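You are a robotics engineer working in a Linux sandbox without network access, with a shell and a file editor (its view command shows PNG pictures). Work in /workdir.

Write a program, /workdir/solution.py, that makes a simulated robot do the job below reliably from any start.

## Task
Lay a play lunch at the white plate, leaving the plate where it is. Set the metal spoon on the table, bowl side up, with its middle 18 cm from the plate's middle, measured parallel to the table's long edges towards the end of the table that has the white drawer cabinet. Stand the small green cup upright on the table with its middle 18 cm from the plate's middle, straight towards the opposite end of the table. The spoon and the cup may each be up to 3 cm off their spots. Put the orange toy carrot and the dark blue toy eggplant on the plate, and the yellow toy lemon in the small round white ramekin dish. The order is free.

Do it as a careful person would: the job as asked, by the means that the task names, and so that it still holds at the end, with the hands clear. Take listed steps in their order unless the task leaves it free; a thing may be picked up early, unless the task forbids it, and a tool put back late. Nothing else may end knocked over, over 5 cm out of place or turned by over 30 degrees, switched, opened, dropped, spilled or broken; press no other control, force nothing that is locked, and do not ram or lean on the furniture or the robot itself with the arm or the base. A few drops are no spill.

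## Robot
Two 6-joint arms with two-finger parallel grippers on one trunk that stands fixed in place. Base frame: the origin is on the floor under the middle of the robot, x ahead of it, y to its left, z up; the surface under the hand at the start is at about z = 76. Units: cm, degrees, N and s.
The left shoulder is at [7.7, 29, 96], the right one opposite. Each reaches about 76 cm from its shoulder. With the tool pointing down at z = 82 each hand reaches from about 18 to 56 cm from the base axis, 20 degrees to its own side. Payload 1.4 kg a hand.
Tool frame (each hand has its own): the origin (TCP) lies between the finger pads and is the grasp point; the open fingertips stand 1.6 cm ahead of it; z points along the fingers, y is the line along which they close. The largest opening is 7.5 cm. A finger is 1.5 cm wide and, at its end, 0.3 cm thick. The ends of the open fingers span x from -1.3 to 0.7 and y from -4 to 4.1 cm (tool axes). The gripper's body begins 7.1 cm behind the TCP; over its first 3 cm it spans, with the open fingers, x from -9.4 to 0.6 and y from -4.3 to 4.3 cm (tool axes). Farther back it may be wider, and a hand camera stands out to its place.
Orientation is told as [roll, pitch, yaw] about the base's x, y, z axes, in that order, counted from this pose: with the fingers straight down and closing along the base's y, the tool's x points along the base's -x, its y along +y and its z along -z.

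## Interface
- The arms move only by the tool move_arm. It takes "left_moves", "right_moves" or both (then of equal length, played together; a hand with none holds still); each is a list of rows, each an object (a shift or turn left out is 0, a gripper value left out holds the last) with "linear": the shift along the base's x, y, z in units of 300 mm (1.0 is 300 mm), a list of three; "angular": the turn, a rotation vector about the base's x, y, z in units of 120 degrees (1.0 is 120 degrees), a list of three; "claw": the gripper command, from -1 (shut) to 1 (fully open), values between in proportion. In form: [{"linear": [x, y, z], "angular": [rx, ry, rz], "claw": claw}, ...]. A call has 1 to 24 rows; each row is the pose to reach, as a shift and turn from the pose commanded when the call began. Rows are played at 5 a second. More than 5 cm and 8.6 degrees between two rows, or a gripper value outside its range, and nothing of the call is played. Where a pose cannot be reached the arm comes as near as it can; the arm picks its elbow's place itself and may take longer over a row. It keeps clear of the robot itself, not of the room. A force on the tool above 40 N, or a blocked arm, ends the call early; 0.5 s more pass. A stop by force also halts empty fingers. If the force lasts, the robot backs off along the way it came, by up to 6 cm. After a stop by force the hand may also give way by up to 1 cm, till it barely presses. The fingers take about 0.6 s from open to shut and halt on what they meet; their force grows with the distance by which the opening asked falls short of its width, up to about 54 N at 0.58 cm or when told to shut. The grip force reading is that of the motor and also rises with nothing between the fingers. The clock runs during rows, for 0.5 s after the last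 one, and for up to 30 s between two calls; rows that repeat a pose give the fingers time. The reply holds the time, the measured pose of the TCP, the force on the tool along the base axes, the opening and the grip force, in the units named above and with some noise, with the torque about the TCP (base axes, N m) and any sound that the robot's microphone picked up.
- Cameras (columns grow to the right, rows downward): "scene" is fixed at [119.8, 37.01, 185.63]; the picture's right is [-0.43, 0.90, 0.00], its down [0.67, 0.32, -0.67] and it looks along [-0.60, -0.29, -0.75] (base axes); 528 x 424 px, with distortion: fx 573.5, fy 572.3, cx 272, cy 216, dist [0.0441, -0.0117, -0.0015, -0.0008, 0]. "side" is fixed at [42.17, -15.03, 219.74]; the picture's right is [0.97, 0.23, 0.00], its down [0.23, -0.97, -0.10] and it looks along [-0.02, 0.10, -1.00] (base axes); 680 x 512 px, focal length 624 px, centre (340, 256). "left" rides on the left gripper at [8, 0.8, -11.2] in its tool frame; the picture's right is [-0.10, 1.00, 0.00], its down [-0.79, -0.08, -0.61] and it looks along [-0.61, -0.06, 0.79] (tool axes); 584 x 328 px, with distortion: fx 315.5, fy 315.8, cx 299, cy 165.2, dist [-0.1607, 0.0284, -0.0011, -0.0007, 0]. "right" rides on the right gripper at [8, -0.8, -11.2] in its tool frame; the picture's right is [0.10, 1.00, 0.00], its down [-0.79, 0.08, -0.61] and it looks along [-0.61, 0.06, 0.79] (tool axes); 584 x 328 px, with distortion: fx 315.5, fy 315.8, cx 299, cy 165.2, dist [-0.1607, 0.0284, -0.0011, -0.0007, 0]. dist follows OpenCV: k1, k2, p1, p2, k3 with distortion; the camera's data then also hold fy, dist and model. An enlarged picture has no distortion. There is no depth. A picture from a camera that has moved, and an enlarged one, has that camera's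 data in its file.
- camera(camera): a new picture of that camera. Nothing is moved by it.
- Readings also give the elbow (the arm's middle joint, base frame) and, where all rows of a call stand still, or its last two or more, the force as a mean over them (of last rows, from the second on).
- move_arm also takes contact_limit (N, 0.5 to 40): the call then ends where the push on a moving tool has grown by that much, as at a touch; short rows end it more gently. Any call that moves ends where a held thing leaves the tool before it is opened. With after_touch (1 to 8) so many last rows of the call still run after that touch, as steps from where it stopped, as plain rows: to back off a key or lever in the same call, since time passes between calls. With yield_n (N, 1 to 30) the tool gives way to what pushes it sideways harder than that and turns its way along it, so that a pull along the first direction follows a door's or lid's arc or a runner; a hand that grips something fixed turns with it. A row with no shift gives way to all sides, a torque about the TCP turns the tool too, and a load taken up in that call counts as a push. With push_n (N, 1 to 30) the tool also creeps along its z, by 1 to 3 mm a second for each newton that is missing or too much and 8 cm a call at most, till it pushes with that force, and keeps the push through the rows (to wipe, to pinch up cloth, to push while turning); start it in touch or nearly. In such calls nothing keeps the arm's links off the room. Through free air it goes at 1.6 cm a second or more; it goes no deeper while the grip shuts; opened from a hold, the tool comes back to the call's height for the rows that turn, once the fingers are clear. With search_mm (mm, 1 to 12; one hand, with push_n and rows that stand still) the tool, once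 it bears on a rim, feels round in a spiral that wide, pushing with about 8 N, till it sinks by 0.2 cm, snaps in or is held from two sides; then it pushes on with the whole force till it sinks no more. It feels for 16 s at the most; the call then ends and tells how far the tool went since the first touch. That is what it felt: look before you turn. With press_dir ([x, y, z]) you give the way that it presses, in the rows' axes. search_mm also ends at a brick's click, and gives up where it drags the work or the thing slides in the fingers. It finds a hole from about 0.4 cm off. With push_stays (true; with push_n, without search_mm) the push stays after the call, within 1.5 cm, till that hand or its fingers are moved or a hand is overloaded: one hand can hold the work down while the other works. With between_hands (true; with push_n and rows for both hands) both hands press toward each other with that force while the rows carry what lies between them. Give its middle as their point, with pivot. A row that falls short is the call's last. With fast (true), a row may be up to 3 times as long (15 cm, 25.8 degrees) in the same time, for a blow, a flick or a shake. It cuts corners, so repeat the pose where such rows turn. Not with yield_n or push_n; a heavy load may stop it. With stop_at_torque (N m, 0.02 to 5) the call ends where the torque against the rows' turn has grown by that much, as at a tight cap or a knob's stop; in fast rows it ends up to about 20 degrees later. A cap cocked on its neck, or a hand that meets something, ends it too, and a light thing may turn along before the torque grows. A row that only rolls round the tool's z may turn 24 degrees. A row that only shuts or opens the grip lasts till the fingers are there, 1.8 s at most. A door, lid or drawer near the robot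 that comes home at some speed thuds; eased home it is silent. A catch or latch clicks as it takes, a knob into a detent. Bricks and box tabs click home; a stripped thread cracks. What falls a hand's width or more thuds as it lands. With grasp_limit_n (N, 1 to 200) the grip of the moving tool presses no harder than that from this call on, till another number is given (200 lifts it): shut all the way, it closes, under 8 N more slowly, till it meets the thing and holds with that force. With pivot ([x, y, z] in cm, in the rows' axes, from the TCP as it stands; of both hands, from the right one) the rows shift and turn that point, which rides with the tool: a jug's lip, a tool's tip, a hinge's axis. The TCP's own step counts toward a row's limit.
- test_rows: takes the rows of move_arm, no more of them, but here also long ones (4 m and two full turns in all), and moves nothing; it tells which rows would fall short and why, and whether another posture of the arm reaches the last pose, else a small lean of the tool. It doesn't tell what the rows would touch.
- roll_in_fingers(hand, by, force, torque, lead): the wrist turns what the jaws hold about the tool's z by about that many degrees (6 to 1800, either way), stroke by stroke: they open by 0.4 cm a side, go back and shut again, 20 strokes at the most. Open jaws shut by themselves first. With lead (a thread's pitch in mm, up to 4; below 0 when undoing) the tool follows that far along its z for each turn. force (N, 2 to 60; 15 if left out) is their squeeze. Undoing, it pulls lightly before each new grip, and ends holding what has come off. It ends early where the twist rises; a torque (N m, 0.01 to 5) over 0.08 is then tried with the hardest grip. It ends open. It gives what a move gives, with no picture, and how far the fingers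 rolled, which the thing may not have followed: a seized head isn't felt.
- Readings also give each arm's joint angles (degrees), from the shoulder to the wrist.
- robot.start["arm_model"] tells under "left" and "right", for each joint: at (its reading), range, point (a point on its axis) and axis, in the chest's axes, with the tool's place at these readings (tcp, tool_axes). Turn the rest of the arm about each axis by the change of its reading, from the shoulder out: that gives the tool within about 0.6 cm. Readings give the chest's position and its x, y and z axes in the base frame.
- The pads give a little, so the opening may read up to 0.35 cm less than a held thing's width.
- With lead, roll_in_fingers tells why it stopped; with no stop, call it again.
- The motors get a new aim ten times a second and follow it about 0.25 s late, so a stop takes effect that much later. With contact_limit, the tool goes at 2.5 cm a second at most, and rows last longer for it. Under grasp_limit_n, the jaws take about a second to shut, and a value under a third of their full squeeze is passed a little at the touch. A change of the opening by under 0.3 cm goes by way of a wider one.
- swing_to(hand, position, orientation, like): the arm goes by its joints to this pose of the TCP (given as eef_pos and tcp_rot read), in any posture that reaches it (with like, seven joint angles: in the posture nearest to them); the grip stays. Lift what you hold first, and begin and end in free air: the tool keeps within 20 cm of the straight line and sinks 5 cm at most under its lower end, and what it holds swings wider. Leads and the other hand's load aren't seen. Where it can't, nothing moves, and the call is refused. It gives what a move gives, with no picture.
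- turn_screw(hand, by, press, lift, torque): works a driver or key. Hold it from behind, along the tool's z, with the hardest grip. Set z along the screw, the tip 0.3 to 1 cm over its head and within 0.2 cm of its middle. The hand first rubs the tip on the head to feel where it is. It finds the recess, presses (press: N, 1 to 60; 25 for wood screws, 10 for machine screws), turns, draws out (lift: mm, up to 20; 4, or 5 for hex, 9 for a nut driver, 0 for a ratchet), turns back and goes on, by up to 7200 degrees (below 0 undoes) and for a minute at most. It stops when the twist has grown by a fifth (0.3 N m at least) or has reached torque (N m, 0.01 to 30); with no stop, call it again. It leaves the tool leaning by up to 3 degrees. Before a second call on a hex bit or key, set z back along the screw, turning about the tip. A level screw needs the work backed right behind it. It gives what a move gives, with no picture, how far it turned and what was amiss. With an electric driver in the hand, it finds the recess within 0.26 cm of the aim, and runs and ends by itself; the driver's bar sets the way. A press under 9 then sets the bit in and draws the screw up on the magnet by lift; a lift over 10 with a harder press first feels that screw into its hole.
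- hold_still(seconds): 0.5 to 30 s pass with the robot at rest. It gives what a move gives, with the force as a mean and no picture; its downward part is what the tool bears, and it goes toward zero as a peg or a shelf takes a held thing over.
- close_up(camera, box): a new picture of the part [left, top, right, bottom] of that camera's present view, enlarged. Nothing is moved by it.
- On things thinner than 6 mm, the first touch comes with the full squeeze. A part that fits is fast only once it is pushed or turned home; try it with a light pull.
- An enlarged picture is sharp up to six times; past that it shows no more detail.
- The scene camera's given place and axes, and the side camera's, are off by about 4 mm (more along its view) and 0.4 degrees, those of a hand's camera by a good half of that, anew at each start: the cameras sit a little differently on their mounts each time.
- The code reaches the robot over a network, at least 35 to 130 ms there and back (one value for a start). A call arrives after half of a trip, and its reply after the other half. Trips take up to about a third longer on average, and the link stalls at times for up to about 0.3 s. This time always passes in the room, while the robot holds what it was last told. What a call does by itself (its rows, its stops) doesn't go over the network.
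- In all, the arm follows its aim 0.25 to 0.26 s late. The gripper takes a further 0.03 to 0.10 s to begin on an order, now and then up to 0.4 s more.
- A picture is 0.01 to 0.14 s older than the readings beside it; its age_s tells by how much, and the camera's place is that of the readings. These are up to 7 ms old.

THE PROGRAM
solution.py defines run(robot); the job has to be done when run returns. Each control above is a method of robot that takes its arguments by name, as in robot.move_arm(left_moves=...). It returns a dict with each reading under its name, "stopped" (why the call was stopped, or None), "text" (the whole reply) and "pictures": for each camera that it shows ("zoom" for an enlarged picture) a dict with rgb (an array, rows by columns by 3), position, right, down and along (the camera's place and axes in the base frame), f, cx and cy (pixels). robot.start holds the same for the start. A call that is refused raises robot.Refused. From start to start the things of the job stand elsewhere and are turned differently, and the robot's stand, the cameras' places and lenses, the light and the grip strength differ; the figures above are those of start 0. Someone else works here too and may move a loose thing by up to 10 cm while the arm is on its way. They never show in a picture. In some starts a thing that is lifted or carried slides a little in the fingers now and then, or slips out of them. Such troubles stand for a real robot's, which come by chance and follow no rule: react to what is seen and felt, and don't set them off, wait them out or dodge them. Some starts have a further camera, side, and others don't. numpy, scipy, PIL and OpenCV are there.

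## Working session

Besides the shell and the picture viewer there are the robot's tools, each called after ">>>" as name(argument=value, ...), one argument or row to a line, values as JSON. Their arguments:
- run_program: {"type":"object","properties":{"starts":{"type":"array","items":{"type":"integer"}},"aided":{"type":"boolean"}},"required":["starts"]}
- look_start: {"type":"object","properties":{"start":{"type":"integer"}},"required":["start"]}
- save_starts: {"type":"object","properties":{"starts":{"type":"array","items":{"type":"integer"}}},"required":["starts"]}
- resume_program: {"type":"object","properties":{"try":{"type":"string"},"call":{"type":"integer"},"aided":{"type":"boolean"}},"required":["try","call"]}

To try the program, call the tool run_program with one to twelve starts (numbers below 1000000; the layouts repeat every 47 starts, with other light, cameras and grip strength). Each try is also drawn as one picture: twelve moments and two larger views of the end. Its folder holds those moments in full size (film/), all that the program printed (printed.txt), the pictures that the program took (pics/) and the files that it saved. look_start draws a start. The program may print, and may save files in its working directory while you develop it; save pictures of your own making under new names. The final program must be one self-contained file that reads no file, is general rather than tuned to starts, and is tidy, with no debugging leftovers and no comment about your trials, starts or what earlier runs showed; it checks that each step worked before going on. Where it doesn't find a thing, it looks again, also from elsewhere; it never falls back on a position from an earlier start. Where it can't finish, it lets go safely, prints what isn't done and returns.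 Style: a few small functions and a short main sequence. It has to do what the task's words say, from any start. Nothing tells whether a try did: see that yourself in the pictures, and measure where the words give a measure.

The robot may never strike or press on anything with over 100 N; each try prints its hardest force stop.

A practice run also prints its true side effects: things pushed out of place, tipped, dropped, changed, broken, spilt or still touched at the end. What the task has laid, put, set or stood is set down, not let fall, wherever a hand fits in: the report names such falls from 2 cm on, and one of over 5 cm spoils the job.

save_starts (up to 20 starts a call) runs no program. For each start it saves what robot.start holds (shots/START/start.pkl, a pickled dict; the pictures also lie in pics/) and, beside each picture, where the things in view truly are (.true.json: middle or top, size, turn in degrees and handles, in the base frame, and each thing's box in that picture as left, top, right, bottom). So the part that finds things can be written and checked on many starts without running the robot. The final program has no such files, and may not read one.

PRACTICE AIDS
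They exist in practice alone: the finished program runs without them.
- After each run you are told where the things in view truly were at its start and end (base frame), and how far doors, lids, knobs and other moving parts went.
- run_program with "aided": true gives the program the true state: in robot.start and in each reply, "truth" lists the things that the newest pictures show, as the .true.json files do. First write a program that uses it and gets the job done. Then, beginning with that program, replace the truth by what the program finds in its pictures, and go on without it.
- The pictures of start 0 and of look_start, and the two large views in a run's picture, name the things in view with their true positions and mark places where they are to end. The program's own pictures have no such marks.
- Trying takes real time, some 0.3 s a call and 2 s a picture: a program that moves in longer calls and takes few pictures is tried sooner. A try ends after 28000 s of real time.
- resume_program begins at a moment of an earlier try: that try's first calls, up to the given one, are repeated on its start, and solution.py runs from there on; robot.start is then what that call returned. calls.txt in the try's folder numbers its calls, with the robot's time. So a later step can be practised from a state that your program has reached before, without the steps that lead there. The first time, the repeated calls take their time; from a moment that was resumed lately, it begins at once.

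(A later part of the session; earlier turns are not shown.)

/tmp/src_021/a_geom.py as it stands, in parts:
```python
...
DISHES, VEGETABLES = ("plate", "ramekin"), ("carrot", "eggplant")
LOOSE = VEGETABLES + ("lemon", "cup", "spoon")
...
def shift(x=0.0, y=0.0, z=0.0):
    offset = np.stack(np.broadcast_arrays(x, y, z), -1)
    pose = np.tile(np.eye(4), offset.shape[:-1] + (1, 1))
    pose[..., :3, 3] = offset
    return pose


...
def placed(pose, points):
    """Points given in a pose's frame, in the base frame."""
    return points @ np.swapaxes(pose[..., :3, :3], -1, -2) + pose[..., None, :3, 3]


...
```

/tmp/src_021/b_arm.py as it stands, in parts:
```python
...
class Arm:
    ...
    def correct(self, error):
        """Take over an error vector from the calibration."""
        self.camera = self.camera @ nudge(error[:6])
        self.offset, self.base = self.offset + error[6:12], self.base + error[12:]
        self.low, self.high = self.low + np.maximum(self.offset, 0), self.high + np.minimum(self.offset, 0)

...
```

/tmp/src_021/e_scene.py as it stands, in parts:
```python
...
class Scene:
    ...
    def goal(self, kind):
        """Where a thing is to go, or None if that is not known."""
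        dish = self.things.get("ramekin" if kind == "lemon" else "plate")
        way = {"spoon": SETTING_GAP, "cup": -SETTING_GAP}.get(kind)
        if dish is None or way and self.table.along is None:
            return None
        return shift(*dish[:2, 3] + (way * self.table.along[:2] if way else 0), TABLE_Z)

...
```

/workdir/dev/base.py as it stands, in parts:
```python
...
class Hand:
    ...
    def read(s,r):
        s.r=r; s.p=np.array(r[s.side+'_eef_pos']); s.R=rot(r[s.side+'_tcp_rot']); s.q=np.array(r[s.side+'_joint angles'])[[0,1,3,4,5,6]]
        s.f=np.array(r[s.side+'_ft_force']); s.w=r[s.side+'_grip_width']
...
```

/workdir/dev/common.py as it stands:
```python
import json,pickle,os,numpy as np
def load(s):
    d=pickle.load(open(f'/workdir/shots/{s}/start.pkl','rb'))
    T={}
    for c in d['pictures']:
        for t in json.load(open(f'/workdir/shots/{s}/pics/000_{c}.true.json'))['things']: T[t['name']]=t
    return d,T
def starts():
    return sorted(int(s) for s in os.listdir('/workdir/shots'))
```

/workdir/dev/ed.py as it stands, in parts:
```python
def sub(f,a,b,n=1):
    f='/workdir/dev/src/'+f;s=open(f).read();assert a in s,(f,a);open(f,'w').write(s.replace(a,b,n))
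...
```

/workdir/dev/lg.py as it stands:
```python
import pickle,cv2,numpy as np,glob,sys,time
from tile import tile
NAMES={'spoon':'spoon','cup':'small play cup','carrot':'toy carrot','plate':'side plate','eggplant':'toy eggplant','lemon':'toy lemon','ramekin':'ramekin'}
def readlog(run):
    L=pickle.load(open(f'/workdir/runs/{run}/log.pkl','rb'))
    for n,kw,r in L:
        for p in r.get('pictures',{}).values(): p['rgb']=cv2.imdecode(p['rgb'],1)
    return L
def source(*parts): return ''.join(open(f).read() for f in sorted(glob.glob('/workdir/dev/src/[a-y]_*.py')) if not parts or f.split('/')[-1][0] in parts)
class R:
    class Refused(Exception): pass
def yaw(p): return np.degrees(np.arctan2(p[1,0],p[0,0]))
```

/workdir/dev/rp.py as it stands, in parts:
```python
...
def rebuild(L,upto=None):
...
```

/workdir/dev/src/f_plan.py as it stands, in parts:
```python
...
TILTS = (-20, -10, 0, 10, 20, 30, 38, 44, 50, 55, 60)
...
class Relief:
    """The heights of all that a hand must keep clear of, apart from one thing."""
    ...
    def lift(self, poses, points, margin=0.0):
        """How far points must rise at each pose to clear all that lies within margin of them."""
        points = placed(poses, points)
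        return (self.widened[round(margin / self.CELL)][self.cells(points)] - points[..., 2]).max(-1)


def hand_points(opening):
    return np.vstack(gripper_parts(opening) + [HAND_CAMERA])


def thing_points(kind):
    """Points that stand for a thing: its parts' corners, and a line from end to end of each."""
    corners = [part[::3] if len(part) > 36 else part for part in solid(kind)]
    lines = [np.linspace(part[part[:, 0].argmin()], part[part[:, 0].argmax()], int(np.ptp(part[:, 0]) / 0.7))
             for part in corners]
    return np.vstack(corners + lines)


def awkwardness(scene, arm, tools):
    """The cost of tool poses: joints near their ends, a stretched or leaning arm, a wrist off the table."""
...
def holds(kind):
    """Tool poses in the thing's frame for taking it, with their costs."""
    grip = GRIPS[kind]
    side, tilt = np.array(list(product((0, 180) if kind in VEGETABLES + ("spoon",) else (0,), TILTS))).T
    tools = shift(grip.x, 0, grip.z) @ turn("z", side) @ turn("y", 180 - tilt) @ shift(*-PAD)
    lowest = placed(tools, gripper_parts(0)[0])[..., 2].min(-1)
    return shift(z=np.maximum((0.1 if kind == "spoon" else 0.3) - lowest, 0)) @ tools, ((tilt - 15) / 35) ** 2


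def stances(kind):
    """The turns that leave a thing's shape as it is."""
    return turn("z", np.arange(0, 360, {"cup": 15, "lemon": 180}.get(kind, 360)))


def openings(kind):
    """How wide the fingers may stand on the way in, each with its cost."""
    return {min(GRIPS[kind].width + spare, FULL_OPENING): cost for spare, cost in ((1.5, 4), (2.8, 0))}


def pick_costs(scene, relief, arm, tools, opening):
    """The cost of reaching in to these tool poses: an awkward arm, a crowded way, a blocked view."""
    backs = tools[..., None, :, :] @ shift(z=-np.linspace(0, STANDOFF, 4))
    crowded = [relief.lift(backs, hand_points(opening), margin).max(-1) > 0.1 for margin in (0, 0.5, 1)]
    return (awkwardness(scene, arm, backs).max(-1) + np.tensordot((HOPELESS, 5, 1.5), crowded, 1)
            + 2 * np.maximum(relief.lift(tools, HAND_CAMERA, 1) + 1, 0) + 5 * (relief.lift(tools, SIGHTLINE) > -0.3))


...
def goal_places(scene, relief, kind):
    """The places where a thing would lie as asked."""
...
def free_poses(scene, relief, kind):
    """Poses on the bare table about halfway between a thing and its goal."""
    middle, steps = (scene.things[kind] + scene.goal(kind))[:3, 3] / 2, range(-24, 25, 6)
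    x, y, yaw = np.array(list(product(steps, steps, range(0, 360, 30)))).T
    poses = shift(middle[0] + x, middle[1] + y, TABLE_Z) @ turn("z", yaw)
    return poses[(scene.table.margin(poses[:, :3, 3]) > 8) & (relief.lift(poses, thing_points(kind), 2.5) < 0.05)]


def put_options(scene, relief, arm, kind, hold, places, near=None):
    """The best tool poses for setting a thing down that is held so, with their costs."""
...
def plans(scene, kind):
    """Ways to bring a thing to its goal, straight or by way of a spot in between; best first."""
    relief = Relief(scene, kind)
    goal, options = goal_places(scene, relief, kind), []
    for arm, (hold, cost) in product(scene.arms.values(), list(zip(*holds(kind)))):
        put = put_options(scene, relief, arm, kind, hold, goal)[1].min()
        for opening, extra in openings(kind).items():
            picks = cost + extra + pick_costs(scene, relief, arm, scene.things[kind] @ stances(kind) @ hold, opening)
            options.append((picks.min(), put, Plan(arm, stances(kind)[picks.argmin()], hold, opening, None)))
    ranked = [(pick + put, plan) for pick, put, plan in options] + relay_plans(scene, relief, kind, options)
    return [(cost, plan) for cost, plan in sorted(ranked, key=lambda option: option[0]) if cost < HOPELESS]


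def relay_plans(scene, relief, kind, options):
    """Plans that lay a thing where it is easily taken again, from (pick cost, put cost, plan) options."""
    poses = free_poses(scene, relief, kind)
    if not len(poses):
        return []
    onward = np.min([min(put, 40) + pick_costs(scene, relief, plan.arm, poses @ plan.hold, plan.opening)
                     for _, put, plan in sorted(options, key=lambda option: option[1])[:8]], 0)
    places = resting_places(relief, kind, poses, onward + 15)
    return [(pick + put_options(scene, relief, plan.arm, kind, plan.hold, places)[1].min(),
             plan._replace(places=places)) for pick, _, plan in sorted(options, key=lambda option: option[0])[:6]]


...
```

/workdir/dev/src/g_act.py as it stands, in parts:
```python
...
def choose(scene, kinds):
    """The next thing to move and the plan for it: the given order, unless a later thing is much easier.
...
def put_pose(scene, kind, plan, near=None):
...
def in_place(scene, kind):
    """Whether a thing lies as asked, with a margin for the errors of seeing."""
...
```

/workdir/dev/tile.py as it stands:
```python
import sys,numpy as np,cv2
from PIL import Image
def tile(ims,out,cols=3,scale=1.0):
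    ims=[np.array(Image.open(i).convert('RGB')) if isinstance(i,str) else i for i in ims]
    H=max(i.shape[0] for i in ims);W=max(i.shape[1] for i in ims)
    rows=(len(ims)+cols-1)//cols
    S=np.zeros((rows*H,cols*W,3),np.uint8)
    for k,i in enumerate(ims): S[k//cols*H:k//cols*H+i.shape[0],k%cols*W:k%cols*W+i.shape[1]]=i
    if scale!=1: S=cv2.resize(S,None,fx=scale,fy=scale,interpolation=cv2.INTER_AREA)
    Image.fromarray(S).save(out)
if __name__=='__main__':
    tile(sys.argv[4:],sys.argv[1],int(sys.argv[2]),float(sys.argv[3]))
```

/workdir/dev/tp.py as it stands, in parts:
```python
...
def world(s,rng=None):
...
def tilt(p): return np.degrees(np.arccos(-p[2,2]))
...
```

```bash
cd /workdir/dev; cat src/e_scene.py src/d_table.py; cat mc2.py mc3.py
```

```text
# ---------------------------------------------------------------- looking

# Postures of a hand, as in Arm.posture. SURVEY and LOOKOUT leave the swing open.
SURVEY = ((26, 100, -5, 0), (44, 93, 10, 60), (30, 102, 20, -25), (44, 93, 10, -60), (27, 102, 10, 30))
LOOKOUT, PARKED, ASIDE = (28, 114, 35), (-50, 25, 101, 10), (-95, 26, 100, -5)
SWEEP = ((-35, 26, 100, -5), (5, 26, 100, -5), (45, 26, 100, -5),
         (30, 30, 102, 20), (-10, *LOOKOUT), (-30, 30, 102, 20))
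# The beam that carries both arms, in slices.
BEAM = np.array([box((-7.5, 16), 5.3, (78.5, 86.5)) + (0, y, 0) for y in np.linspace(-37, 37, 8)])
LEAST_SUPPORT = {"plate": 0.6, "ramekin": 0.6, "spoon": 0.6, "carrot": 0.4, "eggplant": 0.4, "lemon": 0.35, "cup": 0.4}
# Each sighting is a vote for a thing's place, weighted by how clear it is; so is what was known before.
Vote = namedtuple("Vote", "pose weight voter")
CERTAIN, KNOWN, REFUTED = 0.8, 0.45, -0.4
# The dishes' heights over the distance from their middles.
PLATE_PROFILE = ((0, 5.5, 9.6, 10), (0.65, 0.65, 2, 2))
RAMEKIN_PROFILE = ((0, 3, 3.8, 3.95, 4.5), (0.8, 0.8, 1.8, 4.6, 4.6))


class Scene:
    """The robot's arms and cameras, and where the things were last seen."""

    def __init__(self, robot):
        self.robot = robot
        self.arms = {name: Arm(robot, name) for name in HANDS}
        self.fixed = [camera for camera in ("scene", "side") if camera in robot.start["pictures"]]
        self.errors, self.setbacks, self.votes = {}, Counter(), defaultdict(list)
        self.things, self.table, self.beam = {}, None, BEAM

    def view(self, camera, part=None):
        """A new picture, or a close-up of part of it, with the robot's own body masked."""
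        if part is None:
            picture = self.robot.camera(camera=camera)["pictures"][camera]
        else:
            picture = self.robot.close_up(camera=camera, box=part)["pictures"]["zoom"]
        view = self.corrected(View(camera, picture, self.arms.get(camera)))
        others = [part for arm in self.arms.values() if arm is not view.arm for part in arm.parts()]
        view.hide([*self.beam, *others], np.eye(4), 0 if view.arm else 0.6 * view.scale(shift(z=TABLE_Z)))
        return view

    def corrected(self, view):
        view.pose = view.corrected_pose(self.errors.get(view.camera, NO_ERROR))
        return view

    def close_up(self, view, kind, pose):
        size = np.array(view.hidden.shape[::-1])
        half = view.scale(pose) * (14 if kind in ("plate", "spoon") else 9) * size / size[1]
        middle = np.clip(view.project(pose[None, :3, 3])[0], half, size - half)
        return self.view(view.camera, np.r_[middle - half, middle + half].tolist())

    def in_the_way(self, view, kind):
        """The part of a view whose colours could be taken for this thing."""
        hidden = view.off_table * (kind not in ("carrot", "lemon", "cup"))
        for other in {"ramekin": ("plate",), "spoon": DISHES + LOOSE[:-1]}.get(kind, ()):
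            if other in self.things:
                hidden = hidden | grown(view.cover(solid(other), self.things[other]), 2)
        return hidden

    def level(self, points):
        """Height of the table, or of the plate or ramekin on it, under these points."""
        heights = [np.interp(length(points[..., :2] - self.things[dish][:2, 3]), *profile, right=0)
                   for dish, profile in zip(DISHES, (PLATE_PROFILE, RAMEKIN_PROFILE)) if dish in self.things]
        return TABLE_Z + np.max(heights + [0 * points[..., 0]], 0)

    def goal(self, kind):
        """Where a thing is to go, or None if that is not known."""
        dish = self.things.get("ramekin" if kind == "lemon" else "plate")
        way = {"spoon": SETTING_GAP, "cup": -SETTING_GAP}.get(kind)
        if dish is None or way and self.table.along is None:
            return None
        return shift(*dish[:2, 3] + (way * self.table.along[:2] if way else 0), TABLE_Z)

    def search(self, view, kind, near=None, within=np.inf, freedom=ON_TABLE):
        """What looks like a thing in a view; likelier first, given the pose near which it is expected."""
        def plausible(pose):
            reach = min(length(pose[:2, 3] - arm.base[:2]) for arm in self.arms.values())
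            return reach < 78 and self.table.margin(pose[:3, 3]) > -4 and away(pose) < within

        def away(pose):
            return 0 if near is None else apart(pose, near)

        found = candidates(view, kind, plausible, freedom, self.in_the_way(view, kind))
        return sorted(found, key=lambda sighting: min(away(sighting.pose) / 40, 0.6) - sighting.clarity)

    def refine(self, view, kind, pose, bands=WIDE_BANDS[1:]):
        """Fit a thing again, lying on whatever is under it."""
        level = TABLE_Z if kind in DISHES else min(self.level(core_of(kind, pose)), TABLE_Z + 1.3)
        return fit(view, kind, shift(z=level - pose[2, 3]) @ pose, ON_TABLE, self.in_the_way(view, kind), bands)

    def find(self, kind, view):
        """A thing's best sighting and its view. A fixed camera checks each guess in a close-up."""
        last, results = self.things.get(kind), []
        for guess in [sighting.pose for sighting in self.search(view, kind, last)[:3]] + [last] * (last is not None):
            close = view if view.arm else self.close_up(view, kind, guess)
            for rough in self.search(close, kind, guess, 12)[:1]:
                sighting = self.refine(close, kind, rough.pose)
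                if convincing(kind, sighting):
                    results.append((self.certainty(kind, sighting.pose) + sighting.clarity, close, sighting))
            if results and results[-1][0] > 0.9:
                break
        return max(results, key=lambda result: result[0])[1:] if results else None

    def look(self, camera, kinds):
        """Update the things that a camera finds; gives their (view, kind, sighting)."""
        view, found = self.view(camera), []
        for kind in kinds:
            if result := self.find(kind, view):
                close, sighting = result
                self.votes[kind].append(Vote(sighting.pose, sighting.clarity, view if view.arm else camera))
                best = max(self.votes[kind], key=lambda vote: self.certainty(kind, vote.pose) + vote.weight)
                self.things[kind] = best.pose
                found.append((close, kind, sighting))
        return found

    def certainty(self, kind, pose):
        """The weight of the votes for about this place; of a fixed camera's votes, only the clearest counts."""
        votes = sorted(self.votes[kind], key=lambda vote: vote.weight)
        return sum({vote.voter: vote.weight for vote in votes if apart(pose, vote.pose) < 2.5}.values())

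    def certain(self, kind):
        return kind in self.things and self.certainty(kind, self.things[kind]) > CERTAIN

    def expect(self, kind, pose, weight):
        """Put one vote in place of all earlier ones."""
        self.things[kind], self.votes[kind] = pose, [Vote(pose, weight, None)]

    def close_votes(self):
        for kind, pose in self.things.items():
            self.expect(kind, pose, KNOWN * self.certain(kind))

    def sight(self, view, kind):
        """A thing's pose as a hand's camera shows it from close by; None if it is not about where it was."""
        expected, hidden = self.things[kind], self.in_the_way(view, kind)
        for other in set(LOOSE) & set(self.things):
            if view.scale(expected) < view.scale(self.things[other]) < view.lens[0, 0] / 5:
                hidden = hidden | view.cover(SHAPES[other].parts, self.things[other])
        sighting = fit(view, kind, expected, NEARLY_ON_TABLE, hidden)
        note("target", kind=kind, pose=sighting.pose, expected=expected, support=sighting.support, visible=sighting.visible, view=view.pose)
        distance, _ = changes(expected, sighting.pose)
        pose = shift(*distance) @ expected if SHAPES[kind].round else sighting.pose
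        moved = length(distance) > 3 or length(changes(expected, pose)[1]) > 30
        if moved or sighting.support < 0.5 or sighting.visible < 0.3:
            return None
        # One picture leaves the depth open: of the places on the ray, take the likeliest.
        ray, weight = core_of(kind, pose) - view.pose[:3, 3], np.array([1, 1, 3])
        return shift(*-ray * (distance @ (weight * ray)) / (ray @ (weight * ray))) @ pose

    def viewpoints(self, arm):
        """Postures from which the hand's camera sees the most things, and the table's far ends."""
        marks, chosen = np.reshape([pose[:3, 3] for pose in self.things.values()], (-1, 3)), []
        for style in SURVEY:
            postures = np.array([arm.posture(swing, *style) for swing in range(-60, 61, 10)])
            x, y, z = np.moveaxis(placed(np.linalg.inv(arm.forward(postures) @ arm.camera), marks), -1, 0)
            inside = np.min([0.9 * z - abs(x), 0.5 * z - abs(y), abs(x) - 0.7 * y - 0.05 * z], 0) / abs(z)
            safe = (style[0] <= 30) | self.over_table(arm, postures)
            chosen += [postures[np.argmax(np.clip(inside, 0, 0.15).sum(1) + safe)]] * int(safe.any())
        inward, outward, sideways = (arm.posture(swing, *LOOKOUT) for swing in (25, -45, -90))
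        return chosen + [inward, outward] + [sideways] * int(self.over_table(arm, sideways, 10))

    def over_table(self, arm, joints, margin=0):
        return self.table.margin(arm.forward(joints)[..., :3, 3]) > margin

    def calibrate(self, fixed_sightings, hand_views):
        """Calibrate on the things: first from a wide search in the hands' views, then where they now should be."""
        marks = [kind for kind in self.things if kind != "spoon"]
        fixed_sightings = [(view, kind, s) for view, kind, s in fixed_sightings if apart(s.pose, self.things[kind]) < 7]
        for wide in (True, False, False):
            sightings = [(view, kind, sighting) for view, kind, sighting in fixed_sightings if kind in marks]
            for view, kind in product(hand_views, marks):
                pose = self.things[kind]
                if wide:
                    found = self.search(view, kind, pose, 12, ROUGHLY_ON_TABLE)[:1]
                else:
                    found = [fit(view, kind, pose, ROUGHLY_ON_TABLE, self.in_the_way(view, kind))]
                sightings += [(view, kind, s) for s in found if s.support > 0.7 and s.visible > 0.55]
            self.errors.update(calibration(sightings) if sightings else {})
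            for view in hand_views:
                self.corrected(view)
            fixed_sightings = [(self.corrected(view), kind, self.refine(view, kind, sighting.pose, WIDE_BANDS))
                               for view, kind, sighting in fixed_sightings]
            self.things.update({kind: sighting.pose for _, kind, sighting in fixed_sightings[::-1]})
        self.beam = BEAM + np.mean([self.errors.get(name, NO_ERROR)[12:] for name in HANDS], 0)
        for name, arm in self.arms.items():
            arm.correct(self.errors.pop(name, NO_ERROR))


def convincing(kind, sighting):
    return sighting.support > LEAST_SUPPORT[kind] and sighting.visible > 0.35


def solid(kind):
    """A thing's parts with what its outline leaves out: the dishes' sides, the underside of the spoon's bowl."""
    parts = SHAPES[kind].parts
    if kind in DISHES:
        return [np.vstack([parts[0], parts[0] * (0.9, 0.9, 0)])]
    return parts + [mirrored((6.3, 0.3, 0))] * (kind == "spoon")


# ---------------------------------------------------------------- table and calibration

class Table:
    """The table's rectangle as the views show it. along points to the cabinet's end, if that was seen."""

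    def __init__(self, views):
        x, y = np.meshgrid(np.arange(-80.0, 170), np.arange(-170.0, 170))
        points = np.c_[x.ravel(), y.ravel(), np.full(x.size, TABLE_Z)]

        def shown(pick):
            hits = [view.sample(pick(view) & (1 - view.hidden), points) for view in views]
            return np.any(hits, 0).reshape(x.shape).astype(np.uint8)

        seen, wood = shown(lambda view: 1), shown(lambda view: view.masks["table"])
        top, other = largest_patch(wood, 3).ravel(), (seen > wood).ravel()
        if top.sum() < 500:
            raise Setback("the table is not in view")
        # The right turn of the rectangle is the one that takes in least of what is not wood.
        counts = []
        for angle in np.arange(0, 90, 0.5):
            self.enclose(points[top], angle)
            counts.append((self.margin(points[other]) > 0).sum())
        self.enclose(points[top], np.argmin(counts) / 2)
        on_top = (other & (self.margin(points) > 1)).reshape(x.shape).astype(np.uint8)
        self.clutter = points[cv2.morphologyEx(on_top, cv2.MORPH_OPEN, np.ones((2, 2))).ravel() > 0]
        self.white = points, on_top & shown(lambda view: view.masks["cabinet"])
        self.along = None

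    def enclose(self, points, angle):
        """Lay the rectangle round the points at this turn."""
        self.axes = turn("z", angle)[:3, :2]
        self.low, self.high = np.percentile(points @ self.axes, (0.2, 99.8), axis=0)

    def margin(self, points):
        """How far points lie inside the table's edge."""
        local = points @ self.axes
        return np.minimum(local - self.low, self.high - local).min(-1)

    def forget_clutter_at(self, things):
        """Clutter is whatever lies on the table apart from the things of the job."""
        for kind, pose in things.items():
            points = placed(pose, np.vstack(SHAPES[kind].parts))
            radius = 4 + points[:, 2].max() - TABLE_Z
            outline = cv2.convexHull(points[:, :2].astype(np.float32))[:, 0]
            self.clutter = self.clutter[outside_by(self.clutter[:, :2], outline) > radius]

    def find_cabinet(self, dishes):
        """The cabinet is the largest white patch that is not a dish."""
        points, white = self.white
        for pose in dishes:
            white = white & (length(points - pose[:3, 3]) > 16).reshape(white.shape)
        cabinet = points[largest_patch(white, 5).ravel()]
        long = np.argmax(self.high - self.low)
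        if len(cabinet) > 100:
            off_middle = cabinet.mean(0) @ self.axes[:, long] - (self.low + self.high)[long] / 2
            self.along = self.axes[:, long] * np.sign(off_middle)


def largest_patch(mask, least_width):
    _, labels, stats, _ = cv2.connectedComponentsWithStats(
        cv2.morphologyEx(mask, cv2.MORPH_OPEN, np.ones((least_width, least_width))))
    return labels == 1 + np.argmax(np.r_[stats[1:, cv2.CC_STAT_AREA], 0])


# How large the errors are expected to be. The stand's error shifts both arms alike.
FIXED_CAMERA_ERROR = np.array([0.4, 0.4, 0.8, 0.4, 0.4, 0.4] + [0] * 9)
HAND_CAMERA_ERROR = np.array([0.15, 0.15, 0.15, 0.25, 0.25, 0.25, 0.5, 0.4, 0.6, 3.0, 2.0, 2.5, 0.4, 0.15, 0.15])
STAND_ERROR = np.array([1.0, 1.0, 0.7])


def core_of(kind, pose):
    x, z, _ = SHAPES[kind].core
    return (pose @ (x, 0, z, 1))[..., :3]


def calibration(sightings):
    """The errors of cameras and joints with which all (view, kind, sighting) agree best."""
    views = list({id(view): view for view, _, _ in sightings}.values())
    cameras, kinds = sorted({view.camera for view in views}), sorted({kind for _, kind, _ in sightings})
    spread = np.array([HAND_CAMERA_ERROR if camera in HANDS else FIXED_CAMERA_ERROR for camera in cameras])
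    of_view = [views.index(view) for view, _, _ in sightings]
    of_kind = np.array([kinds.index(kind) for _, kind, _ in sightings])
    cores = np.array([core_of(kind, sighting.pose) for _, kind, sighting in sightings])
    rays = np.array([(core - view.pose[:3, 3]) @ view.pose[:3, :3] for core, (view, _, _) in zip(cores, sightings)])
    trust = np.array([sighting.support * sighting.visible ** 2 for _, _, sighting in sightings])[:, None]
    by_hand = np.array([view.camera in HANDS for view, _, _ in sightings])
    marks = np.array([np.median(cores[of_kind == i, :2], 0) for i in range(len(kinds))])
    levels = [TABLE_Z + SHAPES[kind].core[1] for kind in kinds]

    def errors(unknowns):
        stand = np.r_[np.zeros(12), unknowns[-3:] * STAND_ERROR]
        return dict(zip(cameras, unknowns[:spread.size].reshape(spread.shape) * spread + stand))

    def misfit(unknowns):
        error, (dx, dy, size) = errors(unknowns), unknowns[spread.size:-3].reshape(3, -1)
        eyes = np.array([view.corrected_pose(error[view.camera]) for view in views])[of_view]
        places = np.c_[marks + 5 * np.c_[dx, dy], levels][of_kind]
        expected = np.einsum("ni,nij->nj", places - eyes[:, :3, 3], eyes[:, :3, :3])
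        ratio = length(rays) / length(expected)
        sideways = (expected * ratio[:, None] - rays) / np.where(by_hand, 0.1 + 0.003 * length(rays), 0.15)[:, None]
        gaps = np.c_[sideways, by_hand * (ratio - 1 - 0.015 * size[of_kind]) / 0.02] * trust
        return np.r_[(gaps / (1 + (gaps ** 2).sum(1, keepdims=True) / 4) ** 0.3).ravel(), unknowns]

    return errors(least_squares(misfit, np.zeros(spread.size + 3 * len(kinds) + 3), ftol=1e-4).x)
# the planner on shuffled layouts with joint offsets
from tp import *
exec(source('g'))
rng=np.random.default_rng(int(sys.argv[1]))
W={s:world(s) for s in range(34)}
rehearse=lambda *a:True
for trial in range(int(sys.argv[2])):
    s=int(rng.integers(34));sc=world(s)
    for a in sc.arms.values(): a.correct(np.r_[np.zeros(6),rng.normal(0,(0.5,1,1,2.5,2.5,3)),0,0,0])
    for k in LOOSE:
        own=sc.things[k]
        for _ in range(200):
            p=shift(*rng.uniform(-6,6,2))@own@turn('z',rng.uniform(-40,40) if k=='spoon' else rng.uniform(0,360))
            sc.things[k]=p;pts=thing_points(k)
            if k=='spoon': pts=np.vstack([pts,mirrored(*[(x,.4,.5) for x in np.arange(-9,4,.5)])])
            if Relief(sc,k).lift(p,pts,2.5)<0.1 and sc.table.margin(p[:3,3])>4 and min(apart(p,sc.goal(g)) for g in ('cup','spoon'))>8: break
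        else: sc.things[k]=own
    o=[];start={k:(sc.things[k][:2,3].round().tolist(),round(yaw(sc.things[k]))) for k in LOOSE}
    for step in range(12):
        undone=[k for k in LOOSE if not in_place(sc,k)]
        k,p=choose(sc,undone)
        if p is None: break
        t=put_pose(sc,k,p);sc.things[k]=t@np.linalg.inv(p.hold);o.append(k[:3]+p.arm.name[0].upper()+'*'*(p.places is not None))
    print(s,' '.join(o),('FAIL',undone,{k:start[k] for k in undone}) if undone else '',flush=True)
# the first vegetable has rolled to the plate's middle: is there a place for the second?
from tp import *
exec(source('g'))
rng=np.random.default_rng(int(sys.argv[1]))
rehearse=lambda *a:True
for s in map(int,sys.argv[2:]):
    o=[]
    for trial in range(3):
        sc=world(s);first,second=('carrot','eggplant') if trial<2 else ('eggplant','carrot')
        a=rng.uniform(0,360);sc.things[first]=shift(z=0.65)@sc.goal(first)@shift(*rng.normal(0,0.8,2))@turn('z',a)
        sc.things['cup']=sc.goal('cup');steps=''
        for step in range(4):
            undone=[k for k in VEGETABLES if not in_place(sc,k)]
            k,p=choose(sc,undone)
            if p is None: break
            t=put_pose(sc,k,p);sc.things[k]=t@np.linalg.inv(p.hold);steps+=k[0]+p.arm.name[0].upper()+'*'*(p.places is not None)
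        o.append(f"{a%180:.0f}:{steps}{' FAIL' if undone else ' z%.1f'%(sc.things[second][2,3]-76)}")
    print(s,sc.things['plate'][:2,3],' | '.join(o),flush=True)
```

```bash
cd /workdir/dev; cat > t111.py <<'E'
from rp import *
exec(source('g'))
L=readlog('023_start111882');sc=rebuild(L)
np.set_printoptions(precision=1,suppress=True,linewidth=200)
kind='eggplant'
relief=Relief(sc,kind);goal=goal_places(sc,relief,kind);options=[]
print((goal.costs<100).sum(),len(goal.costs))
for arm,(i,(hold,cost)) in product(sc.arms.values(),list(enumerate(zip(*holds(kind))))):
    put=put_options(sc,relief,arm,kind,hold,goal)[1].min()
    aw=(goal.costs+awkwardness(sc,arm,goal.poses@hold)).min()
    picks=[cost+extra+pick_costs(sc,relief,arm,sc.things[kind]@stances(kind)@hold,opening).min() for opening,extra in openings(kind).items()]
    fp=free_poses(sc,relief,kind)
    on=pick_costs(sc,relief,arm,fp@hold,5.8)
    print(arm.name,i//11*180,TILTS[i%11],'put %.1f aw %.1f'%(put,aw),np.array(picks),len(fp),'%.1f'%on.min(),(on<100).sum())
print(plans(sc,kind))
E
python3 t111.py; cat ../runs/023_start111882/printed.txt | tail -20
```

```text
2147 8820
left 0 -20 put 110.9 aw 110.1 [329.9 325.9] 426 0.6 111
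left 0 -10 put 109.2 aw 108.6 [279.2 275.2] 426 0.3 134
left 0 0 put 107.4 aw 107.3 [364.1 360.1] 426 0.1 162
left 0 10 put 106.6 aw 106.6 [535.9 531.9] 426 0.1 179
left 0 20 put 106.4 aw 106.4 [759.4 755.4] 426 0.1 191
left 0 30 put 106.3 aw 106.3 [1035.8 1031.8] 426 0.1 189
left 0 38 put 17.4 aw 12.5 [1297.1 1293.1] 426 0.1 167
left 0 44 put 10.8 aw 8.2 [1519.2 1515.2] 426 0.1 168
left 0 50 put 7.9 aw 5.6 [1767.5 1763.5] 426 0.4 159
left 0 55 put 7.1 aw 3.8 [2108.4 2104.4] 426 109.7 0
left 0 60 put 7.6 aw 2.1 [2375.5 2371.5] 426 112.5 0
left 180 -20 put 110.5 aw 110.3 [5.5 1.5] 426 0.5 114
left 180 -10 put 109.2 aw 108.4 [4.8 0.8] 426 0.2 145
left 180 0 put 107.5 aw 107.4 [4.5 0.5] 426 0.1 170
left 180 10 put 106.8 aw 106.6 [4.6 0.6] 426 0.1 187
left 180 20 put 106.5 aw 106.4 [17.4 13.4] 426 0.1 193
left 180 30 put 106.5 aw 106.3 [123.6 119.6] 426 0.1 186
left 180 38 put 9.5 aw 7.5 [134.8 130.8] 426 0.1 170
left 180 44 put 6.9 aw 5.0 [240.6 236.6] 426 0.1 154
left 180 50 put 4.7 aw 3.0 [247.7 243.7] 426 0.5 148
left 180 55 put 3.9 aw 1.7 [255.1 251.1] 426 109.7 0
left 180 60 put 4.1 aw 1.1 [264. 260.] 426 112.4 0
right 0 -20 put 109.4 aw 108.5 [226.9 222.9] 426 0.7 56
right 0 -10 put 108.1 aw 108.0 [113.3 109.3] 426 0.4 63
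right 0 0 put 107.3 aw 107.2 [112.7 108.7] 426 0.1 75
right 0 10 put 106.6 aw 106.6 [112.7 108.7] 426 0.1 90
right 0 20 put 106.5 aw 106.4 [113.2 109.2] 426 0.1 108
right 0 30 put 106.5 aw 106.3 [114.4 110.4] 426 0.1 116
right 0 38 put 106.4 aw 106.3 [116. 112.] 426 0.1 110
right 0 44 put 9.8 aw 9.8 [117.8 113.8] 426 0.1 112
right 0 50 put 6.9 aw 6.9 [120.6 116.6] 426 0.4 118
right 0 55 put 5.2 aw 4.3 [233.1 229.1] 426 109.7 0
right 0 60 put 6.5 aw 2.8 [241.3 237.3] 426 112.4 0
right 180 -20 put 109.2 aw 108.7 [114. 110.] 426 0.7 54
right 180 -10 put 108.2 aw 108.2 [113.1 109.1] 426 0.4 60
right 180 0 put 107.3 aw 107.2 [112.8 108.8] 426 0.1 82
right 180 10 put 106.7 aw 106.6 [113.1 109.1] 426 0.1 96
right 180 20 put 106.4 aw 106.4 [132.4 128.4] 426 0.1 111
right 180 30 put 106.3 aw 106.3 [239.2 235.2] 426 0.1 117
right 180 38 put 8.5 aw 8.5 [250.9 246.9] 426 0.1 113
right 180 44 put 6.3 aw 6.2 [257.3 253.3] 426 0.1 114
right 180 50 put 4.7 aw 3.8 [265.7 261.7] 426 0.4 112
right 180 55 put 3.3 aw 2.0 [275.8 271.8] 426 109.7 0
right 180 60 put 3.6 aw 1.4 [291.8 287.8] 426 112.4 0
[]
no side
Not done: eggplant
real 631 cpu 83 calls 307
```

```bash
cd /workdir/dev; cat ed.py; python3 - <<'E'
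from ed import *
sub('f_plan.py','''    """Tool poses in the thing's frame for taking it, with their costs."""''','''    """Tool poses in the thing's frame for taking it with the hand clear of the table, each with its cost."""''')
sub('f_plan.py','''    return shift(z=np.maximum((0.1 if kind == "spoon" else 0.3) - lowest, 0)) @ tools, ((tilt - 15) / 35) ** 2
''','''    tools = shift(z=np.maximum((0.1 if kind == "spoon" else 0.3) - lowest, 0)) @ tools
    clear = placed(tools, hand_points(0))[..., 2].min(-1) > -0.1
    return list(zip(tools[clear], ((tilt[clear] - 15) / 35) ** 2))
''')
sub('f_plan.py','''product(scene.arms.values(), list(zip(*holds(kind))))''','''product(scene.arms.values(), holds(kind))''')
sub('f_plan.py','''key=lambda option: option[1])[:8]], 0)''','''key=lambda option: option[1])[:12]], 0)''')
E
cat > t111b.py <<'E'
from rp import *
exec(source('g'))
L=readlog('023_start111882');sc=rebuild(L)
for k in LOOSE: print(k,[round(np.degrees(np.arccos(-h[2,2]))) for h,c in holds(k)])
t=time.time()
for c,p in plans(sc,'eggplant'): print(round(c,1),p.arm.name,round(np.degrees(np.arccos(-p.hold[2,2]))),p.places is not None)
print(time.time()-t)
E
python3 t111b.py; grep -n "holds(" *.py src/*.py
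```

```text
def sub(f,a,b,n=1):
    f='/workdir/dev/src/'+f;s=open(f).read();assert a in s,(f,a);open(f,'w').write(s.replace(a,b,n))
def between(f,a,b,new):
    f='/workdir/dev/src/'+f;s=open(f).read();i=s.index(a);j=s.index(b,i) if b else len(s);open(f,'w').write(s[:i]+new+s[j:])
carrot [20, 10, 0, 10, 20, 30, 38, 44, 50, 20, 10, 0, 10, 20, 30, 38, 44, 50]
eggplant [20, 10, 0, 10, 20, 30, 38, 44, 50, 20, 10, 0, 10, 20, 30, 38, 44, 50]
lemon [20, 10, 0, 10, 20, 30, 38, 44, 50, 55]
cup [20, 10, 0, 10, 20, 30, 38, 44, 50, 55, 60]
spoon [20, 10, 0, 10, 20, 30, 38, 44, 50, 20, 10, 0, 10, 20, 30, 38, 44, 50]
21.2 left 0 True
21.5 left 10 True
21.5 left 10 True
22.4 left 20 True
25.2 left 0 True
25.5 left 10 True
1.925175428390503
t111.py:8:for arm,(i,(hold,cost)) in product(sc.arms.values(),list(enumerate(zip(*holds(kind))))):
t111b.py:4:for k in LOOSE: print(k,[round(np.degrees(np.arccos(-h[2,2]))) for h,c in holds(k)])
src/f_plan.py:75:def holds(kind):
src/f_plan.py:167:    for arm, (hold, cost) in product(scene.arms.values(), holds(kind)):
```

```bash
cd /workdir/dev; export OMP_NUM_THREADS=1; (timeout 560 python3 mc2.py 11 60 > o0.txt 2>&1 &) ; timeout 560 python3 mc2.py 12 60 > o1.txt 2>&1; sleep 5; wc -l o0.txt o1.txt; grep -h FAIL o0.txt o1.txt; grep -c '\*' o0.txt o1.txt; tail -5 o0.txt
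```

```text
  44 o0.txt
  39 o1.txt
  83 total
20 lemR carL cupL spoR eggL* eggL* eggL* eggL* eggL* eggL* eggL* eggL* ('FAIL', ['eggplant'], {'eggplant': ([40.0, 12.0], -57)})
o0.txt:12
o1.txt:9
16 carR eggL lemR cupL spoR 
26 carL eggL lemR cupL spoR 
22 lemR cupL carR* carL spoR* spoR eggL* eggL 
30 carL eggL lemR cupL spoR 
33 carR lemR cupL eggL* eggR spoR* spoR 
```

```bash
cd /workdir/dev; grep -n FAIL o0.txt o1.txt; cat tp.py; python3 - <<'E'
s=open('mc2.py').read()
s=s.replace("    o=[];start=","    if len(sys.argv)>3 and trial!=int(sys.argv[3]): continue\n    o=[];start=")
s+="    if undone: pickle.dump((s,sc.things,{n:(a.offset,a.low,a.high) for n,a in sc.arms.items()}),open(f'mcfail_{sys.argv[1]}_{trial}.pkl','wb'))\n"
open('mc2.py','w').write(s)
E
```

```text
o1.txt:1:20 lemR carL cupL spoR eggL* eggL* eggL* eggL* eggL* eggL* eggL* eggL* ('FAIL', ['eggplant'], {'eggplant': ([40.0, 12.0], -57)})
# planner on the true layouts
from lg import *
from common import *
exec(source(*'abcdef'))
def world(s,rng=None):
    d,T=load(s);r=R();r.start=d;sc=Scene(r)
    sc.table=t=Table([View(c,d['pictures'][c]) for c in sc.fixed]);t.clutter=np.zeros((0,3))
    a=np.radians(T['work table']['yaw']);t.along=np.array([np.cos(a),np.sin(a),0])
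    v=View('side',d['pictures']['side'])
    for k,n in NAMES.items():
        p=shift(*T[n]['centre'][:2],76)@turn('z',T[n]['yaw'])
        if k in VEGETABLES:
            vs=[View(c,d['pictures'][c]) for c in sc.fixed]
            p=max((p,p@turn('z',180)),key=lambda p:sum(fit(v,k,p,ON_TABLE,0).support for v in vs))
        sc.things[k]=p
    return sc
def tilt(p): return np.degrees(np.arccos(-p[2,2]))
if __name__=='__main__':
  for s in map(int,sys.argv[1:]):
    sc=world(s);o=[];t0=time.time()
    for k in LOOSE:
      for step in range(2):
        P=plans(sc,k)
        if not P: o.append(k[:3]+' NONE');break
        c,p=P[0];tools,costs=put_options(sc,Relief(sc,k),p.arm,k,p.hold,p.places or goal_places(sc,Relief(sc,k),k));t=tools[costs.argmin()]
        sc.things[k]=t@np.linalg.inv(p.hold)
        o.append(f"{k[:3]} {p.arm.name[0]}{'*' if p.places else ''} c{c:.0f} t{tilt(p.hold):.0f}/{tilt(t):.0f} z{sc.things[k][2,3]-76:.1f} d{apart(sc.things[k],sc.goal(k)):.1f} b{p.arm.inverse(t)[2]-13.76:.0f}")
        if not p.places: break
    print(s,' | '.join(o),f'{time.time()-t0:.0f}s',flush=True)
```

```bash
cd /workdir/dev; python3 mc2.py 12 1 0; cat > t20.py <<'E'
from tp import *
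exec(source('g'))
np.set_printoptions(precision=1,suppress=True,linewidth=200)
s,things,arms=pickle.load(open(sys.argv[1],'rb'));sc=world(s);sc.things=things
for n,a in sc.arms.items(): a.offset,a.low,a.high=arms[n];print(n,a.base,a.offset)
for k,p in things.items(): print(k,p[:3,3],round(yaw(p)))
kind=sys.argv[2]
relief=Relief(sc,kind);goal=goal_places(sc,relief,kind);options=[]
print((goal.costs<100).sum(),len(goal.costs))
for arm,(i,(hold,cost)) in product(sc.arms.values(),list(enumerate(holds(kind)))):
    put=put_options(sc,relief,arm,kind,hold,goal)[1].min()
    aw=(goal.costs+awkwardness(sc,arm,goal.poses@hold)).min()
    picks=[cost+extra+pick_costs(sc,relief,arm,sc.things[kind]@stances(kind)@hold,opening).min() for opening,extra in openings(kind).items()]
    fp=free_poses(sc,relief,kind)
    on=pick_costs(sc,relief,arm,fp@hold,5.8)
    print(arm.name,i//9*180,TILTS[i%9],'put %.1f aw %.1f'%(put,aw),np.array(picks),len(fp),'%.1f'%on.min(),(on<100).sum())
E
python3 t20.py mcfail_12_0.pkl eggplant
```

```text
20 lemR carL cupL spoR eggL* eggL* eggL* eggL* eggL* eggL* eggL* eggL* ('FAIL', ['eggplant'], {'eggplant': ([40.0, 12.0], -57)})
left [ 6. 30. 96.] [ 0.5  0.7  0.7  4.  -3.  -1.9]
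right [  6. -30.  96.] [-0.7 -0.1  1.  -0.1  1.2 -5.7]
spoon [ 75.5 -20.4  76. ] 10
cup [74.9 15.7 76. ] -10
carrot [70.3 -3.9 77.8] 140
plate [75.5 -2.4 76. ] -90
eggplant [43.7  8.8 76. ] -30
lemon [ 52.1 -33.6  77.5] 30
ramekin [ 52.1 -33.6  76. ] -108
3821 8820
left 0 -20 put 108.3 aw 108.3 [124.4 120.4] 521 0.8 59
left 0 -10 put 108.1 aw 107.9 [117. 113.] 521 0.5 74
left 0 0 put 107.4 aw 107.4 [5.4 1.4] 521 0.2 93
left 0 10 put 106.9 aw 106.9 [4.2 0.2] 521 0.1 107
left 0 20 put 106.7 aw 106.7 [4.1 0.1] 521 0.1 128
left 0 30 put 106.7 aw 106.7 [4.3 0.3] 521 0.1 145
left 0 38 put 106.7 aw 106.6 [4.7 0.7] 521 0.1 152
left 0 44 put 106.7 aw 106.6 [5.1 1.1] 521 0.1 162
left 0 50 put 106.9 aw 106.7 [6.1 2.1] 521 0.4 166
left 180 -20 put 108.3 aw 108.3 [3429.8 3425.8] 521 0.8 62
left 180 -10 put 108.0 aw 107.9 [3437.4 3433.4] 521 0.4 80
left 180 0 put 107.5 aw 107.4 [3453.8 3449.8] 521 0.1 104
left 180 10 put 107.0 aw 106.9 [3484.6 3480.6] 521 0.1 119
left 180 20 put 106.8 aw 106.7 [3539.1 3535.1] 521 0.1 138
left 180 30 put 106.7 aw 106.7 [3601.4 3597.4] 521 0.1 156
left 180 38 put 106.7 aw 106.6 [3665.8 3661.8] 521 0.1 162
left 180 44 put 106.7 aw 106.6 [3731.6 3727.6] 521 0.1 166
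left 180 50 put 107.0 aw 10.3 [3821. 3817.] 521 0.4 171
right 0 -20 put 108.4 aw 108.4 [116.2 112.2] 521 0.9 39
right 0 -10 put 108.2 aw 108.1 [114.3 110.3] 521 0.5 49
right 0 0 put 107.7 aw 107.6 [113.2 109.2] 521 0.2 68
right 0 10 put 107.1 aw 107.1 [112.8 108.8] 521 0.1 84
right 0 20 put 107.0 aw 107.0 [112.9 108.9] 521 0.1 101
right 0 30 put 107.0 aw 107.0 [113.6 109.6] 521 0.1 112
right 0 38 put 107.1 aw 107.1 [114.5 110.5] 521 0.1 120
right 0 44 put 107.2 aw 107.2 [114.5 110.5] 521 0.1 123
right 0 50 put 107.9 aw 107.3 [123.2 119.2] 521 0.4 126
right 180 -20 put 108.4 aw 108.4 [114.1 110.1] 521 0.8 42
right 180 -10 put 108.1 aw 108.1 [113.7 109.7] 521 0.5 57
right 180 0 put 107.7 aw 107.6 [114. 110.] 521 0.2 77
right 180 10 put 107.2 aw 107.1 [115.1 111.1] 521 0.1 94
right 180 20 put 107.1 aw 107.0 [117.6 113.6] 521 0.1 108
right 180 30 put 107.3 aw 107.0 [122.6 118.6] 521 0.1 121
right 180 38 put 107.5 aw 107.1 [130.2 126.2] 521 0.1 124
right 180 44 put 108.2 aw 107.2 [140.5 136.5] 521 0.1 125
right 180 50 put 109.5 aw 107.3 [159.1 155.1] 521 0.5 129
```

```bash
cd /workdir/dev; python3 - <<'E'
from common import *
from lg import NAMES
import numpy as np
rows=[]
for s in range(34):
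    d,T=load(s)
    b=[np.array(d['chest position'])[:2]+np.array(d['arm_model'][n]['point'][0])[:2] for n in ('left','right')]
    r={k:min(np.linalg.norm(np.array(T[n]['centre'][:2])-x) for x in b) for k,n in NAMES.items()}
    a=np.radians(T['work table']['yaw']);al=np.array([np.cos(a),np.sin(a)])
    g=[min(np.linalg.norm(np.array(T['side plate']['centre'][:2])+sg*18*al-x) for x in b) for sg in (1,-1)]
    rows.append((round(r['plate'],1),s,{k:round(v) for k,v in r.items()},np.round(g)))
for r in sorted(rows,reverse=True)[:10]: print(r)
E
```

```text
(np.float64(74.8), 20, {'spoon': 46, 'cup': 32, 'carrot': 41, 'plate': 75, 'eggplant': 42, 'lemon': 33, 'ramekin': 46}, array([70., 71.]))
(np.float64(71.1), 22, {'spoon': 37, 'cup': 47, 'carrot': 32, 'plate': 71, 'eggplant': 24, 'lemon': 35, 'ramekin': 54}, array([66., 66.]))
(np.float64(68.1), 19, {'spoon': 41, 'cup': 49, 'carrot': 46, 'plate': 68, 'eggplant': 33, 'lemon': 39, 'ramekin': 58}, array([63., 62.]))
(np.float64(68.0), 32, {'spoon': 42, 'cup': 44, 'carrot': 36, 'plate': 68, 'eggplant': 24, 'lemon': 27, 'ramekin': 50}, array([62., 62.]))
(np.float64(67.9), 24, {'spoon': 34, 'cup': 52, 'carrot': 42, 'plate': 68, 'eggplant': 28, 'lemon': 24, 'ramekin': 38}, array([63., 62.]))
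(np.float64(67.8), 33, {'spoon': 27, 'cup': 40, 'carrot': 35, 'plate': 68, 'eggplant': 29, 'lemon': 36, 'ramekin': 54}, array([64., 66.]))
(np.float64(67.5), 1, {'spoon': 37, 'cup': 41, 'carrot': 29, 'plate': 67, 'eggplant': 25, 'lemon': 31, 'ramekin': 46}, array([62., 62.]))
(np.float64(66.7), 18, {'spoon': 43, 'cup': 40, 'carrot': 37, 'plate': 67, 'eggplant': 25, 'lemon': 37, 'ramekin': 42}, array([65., 63.]))
(np.float64(65.5), 17, {'spoon': 30, 'cup': 46, 'carrot': 42, 'plate': 66, 'eggplant': 45, 'lemon': 29, 'ramekin': 40}, array([61., 64.]))
(np.float64(65.3), 14, {'spoon': 41, 'cup': 39, 'carrot': 35, 'plate': 65, 'eggplant': 38, 'lemon': 35, 'ramekin': 49}, array([71., 65.]))
```

```bash
cd /workdir/dev; cat > mc4.py <<'E'
# far plates: both vegetables, with joint offsets
from tp import *
exec(source('g'))
rng=np.random.default_rng(int(sys.argv[1]))
rehearse=lambda *a:True
for trial in range(int(sys.argv[2])):
    s=int(rng.choice([20,22,19]));sc=world(s)
    for a in sc.arms.values(): a.correct(np.r_[np.zeros(6),rng.normal(0,(0.5,0.5,0.7,2.5,2.5,3)),0,0,0])
    D=rng.uniform(73,78);y=rng.uniform(-14,14);b=sc.arms['left' if y>0 else 'right'].base
    sc.things['plate']=shift(b[0]+np.sqrt(D**2-(y-b[1])**2),y,76)
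    sc.table.high=sc.table.high+6;sc.table.low=sc.table.low-6
    o=[]
    for step in range(6):
        undone=[k for k in VEGETABLES if not in_place(sc,k)]
        k,p=choose(sc,undone)
        if p is None: break
        t=put_pose(sc,k,p);sc.things[k]=q=t@np.linalg.inv(p.hold)
        fall=-Relief(sc,k).lift(q,thing_points(k))
        o.append(k[:3]+p.arm.name[0].upper()+'*'*(p.places is not None)+('' if p.places else f'({fall:.1f})'))
        if not p.places:
            sc.things[k]=shift(z=-fall)@q
    print(s,f'{D:.1f} y{y:.0f}',' '.join(o),'FAIL' if undone else '',flush=True)
E
export OMP_NUM_THREADS=1; (timeout 400 python3 mc4.py 1 20 > o0.txt 2>&1 &) ; timeout 400 python3 mc4.py 2 20 > o1.txt 2>&1; sleep 20; cat o0.txt o1.txt | sort -k2
```

```text
22 73.0 y9 carL* carL(0.3) eggL* eggL(-0.0) 
19 73.3 y13 carL(0.5) eggL(-0.0) 
19 73.3 y9 carL(0.3) eggL(0.1) 
22 73.6 y-11 carL* carR(0.3) eggL* eggR(-0.0) 
22 73.7 y0 carL* carR(0.3) eggL* eggR(-0.0) 
20 74.0 y-7 carL* carR(0.5) eggL* eggR(-0.0) 
20 74.3 y-10 carL* carR(0.4) eggL* eggR(-0.0) 
22 74.4 y-10 carL* carR(0.4) eggL* eggR(-0.0) 
22 74.5 y3 carL* carL(0.4) eggL* eggL(-0.0) 
19 74.6 y-13 carR(0.4) eggR(-0.0) 
20 74.6 y-5 carL* carR(0.4) eggL* eggR(-0.0) 
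20 74.6 y6 eggL(0.8) carR* carL(0.3) 
20 74.8 y-12 carL* carR(0.4) eggL* eggR(-0.0) 
19 74.9 y0 carL(0.4) eggL(0.8) 
20 75.0 y13 eggL(0.8) carR* carL(0.4) 
20 75.3 y-4 carL* carR(0.4) eggL* eggR(-0.0) 
19 75.4 y11 carL(0.4) eggL(0.8) 
22 75.6 y-7 carL* carR(0.4) eggL* eggR(-0.0) 
20 75.9 y-10 carL* carR(0.4) eggL* eggR(-0.0) 
20 76.0 y-7 carL* carR(0.4) eggL* eggR(1.0) 
20 76.0 y7 carR* carL(0.4) eggL* eggL(1.0) 
22 76.3 y-2 carL* carR(0.4) eggL* eggR(1.1) 
19 76.3 y-2 carR(0.4) eggR(1.1) 
22 76.3 y13 carL* carL(0.4) eggL* eggL(0.3) 
20 76.5 y-10 carL* carR(0.2) eggL* eggR(1.1) 
20 76.5 y-11 carL* carR(0.3) eggL* eggR(1.1) 
20 76.5 y11 carR* carL(0.3) eggL* eggL* eggL* eggL* FAIL
20 76.7 y-9 carL* carR(0.3) eggL* eggR(1.1) 
20 76.7 y4 carR* carL(0.3) eggL* eggL(1.1) 
19 76.8 y2 carL(0.3) eggL* eggL* eggL* eggL* eggL* FAIL
22 76.9 y-6 carL* carR(0.1) eggL* eggL* eggL* eggL* FAIL
20 76.9 y6 carR* carL(0.1) eggL* eggL* eggL* eggL* FAIL
20 77.0 y4 carR* carL(0.2) eggL* eggL* eggL* eggL* FAIL
22 77.1 y-0 carL* carR(0.1) eggL* eggL(1.1) 
19 77.3 y10 carL(0.1) eggL* eggL* eggL* eggL* eggL* FAIL
20 77.3 y7 carR* carL(0.2) eggL* eggL* eggL* eggL* FAIL
20 77.3 y8 carR* carL(0.1) eggL* eggL* eggL* eggL* FAIL
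19 77.8 y-9 carR(0.0) eggL* eggL* eggL* eggL* eggL* FAIL
22 77.8 y13 carL* carL(0.0) eggL* eggR* eggR* eggR* FAIL
20 77.9 y3 carR* carL(-0.0) eggL* eggL* eggL* eggL* FAIL
```

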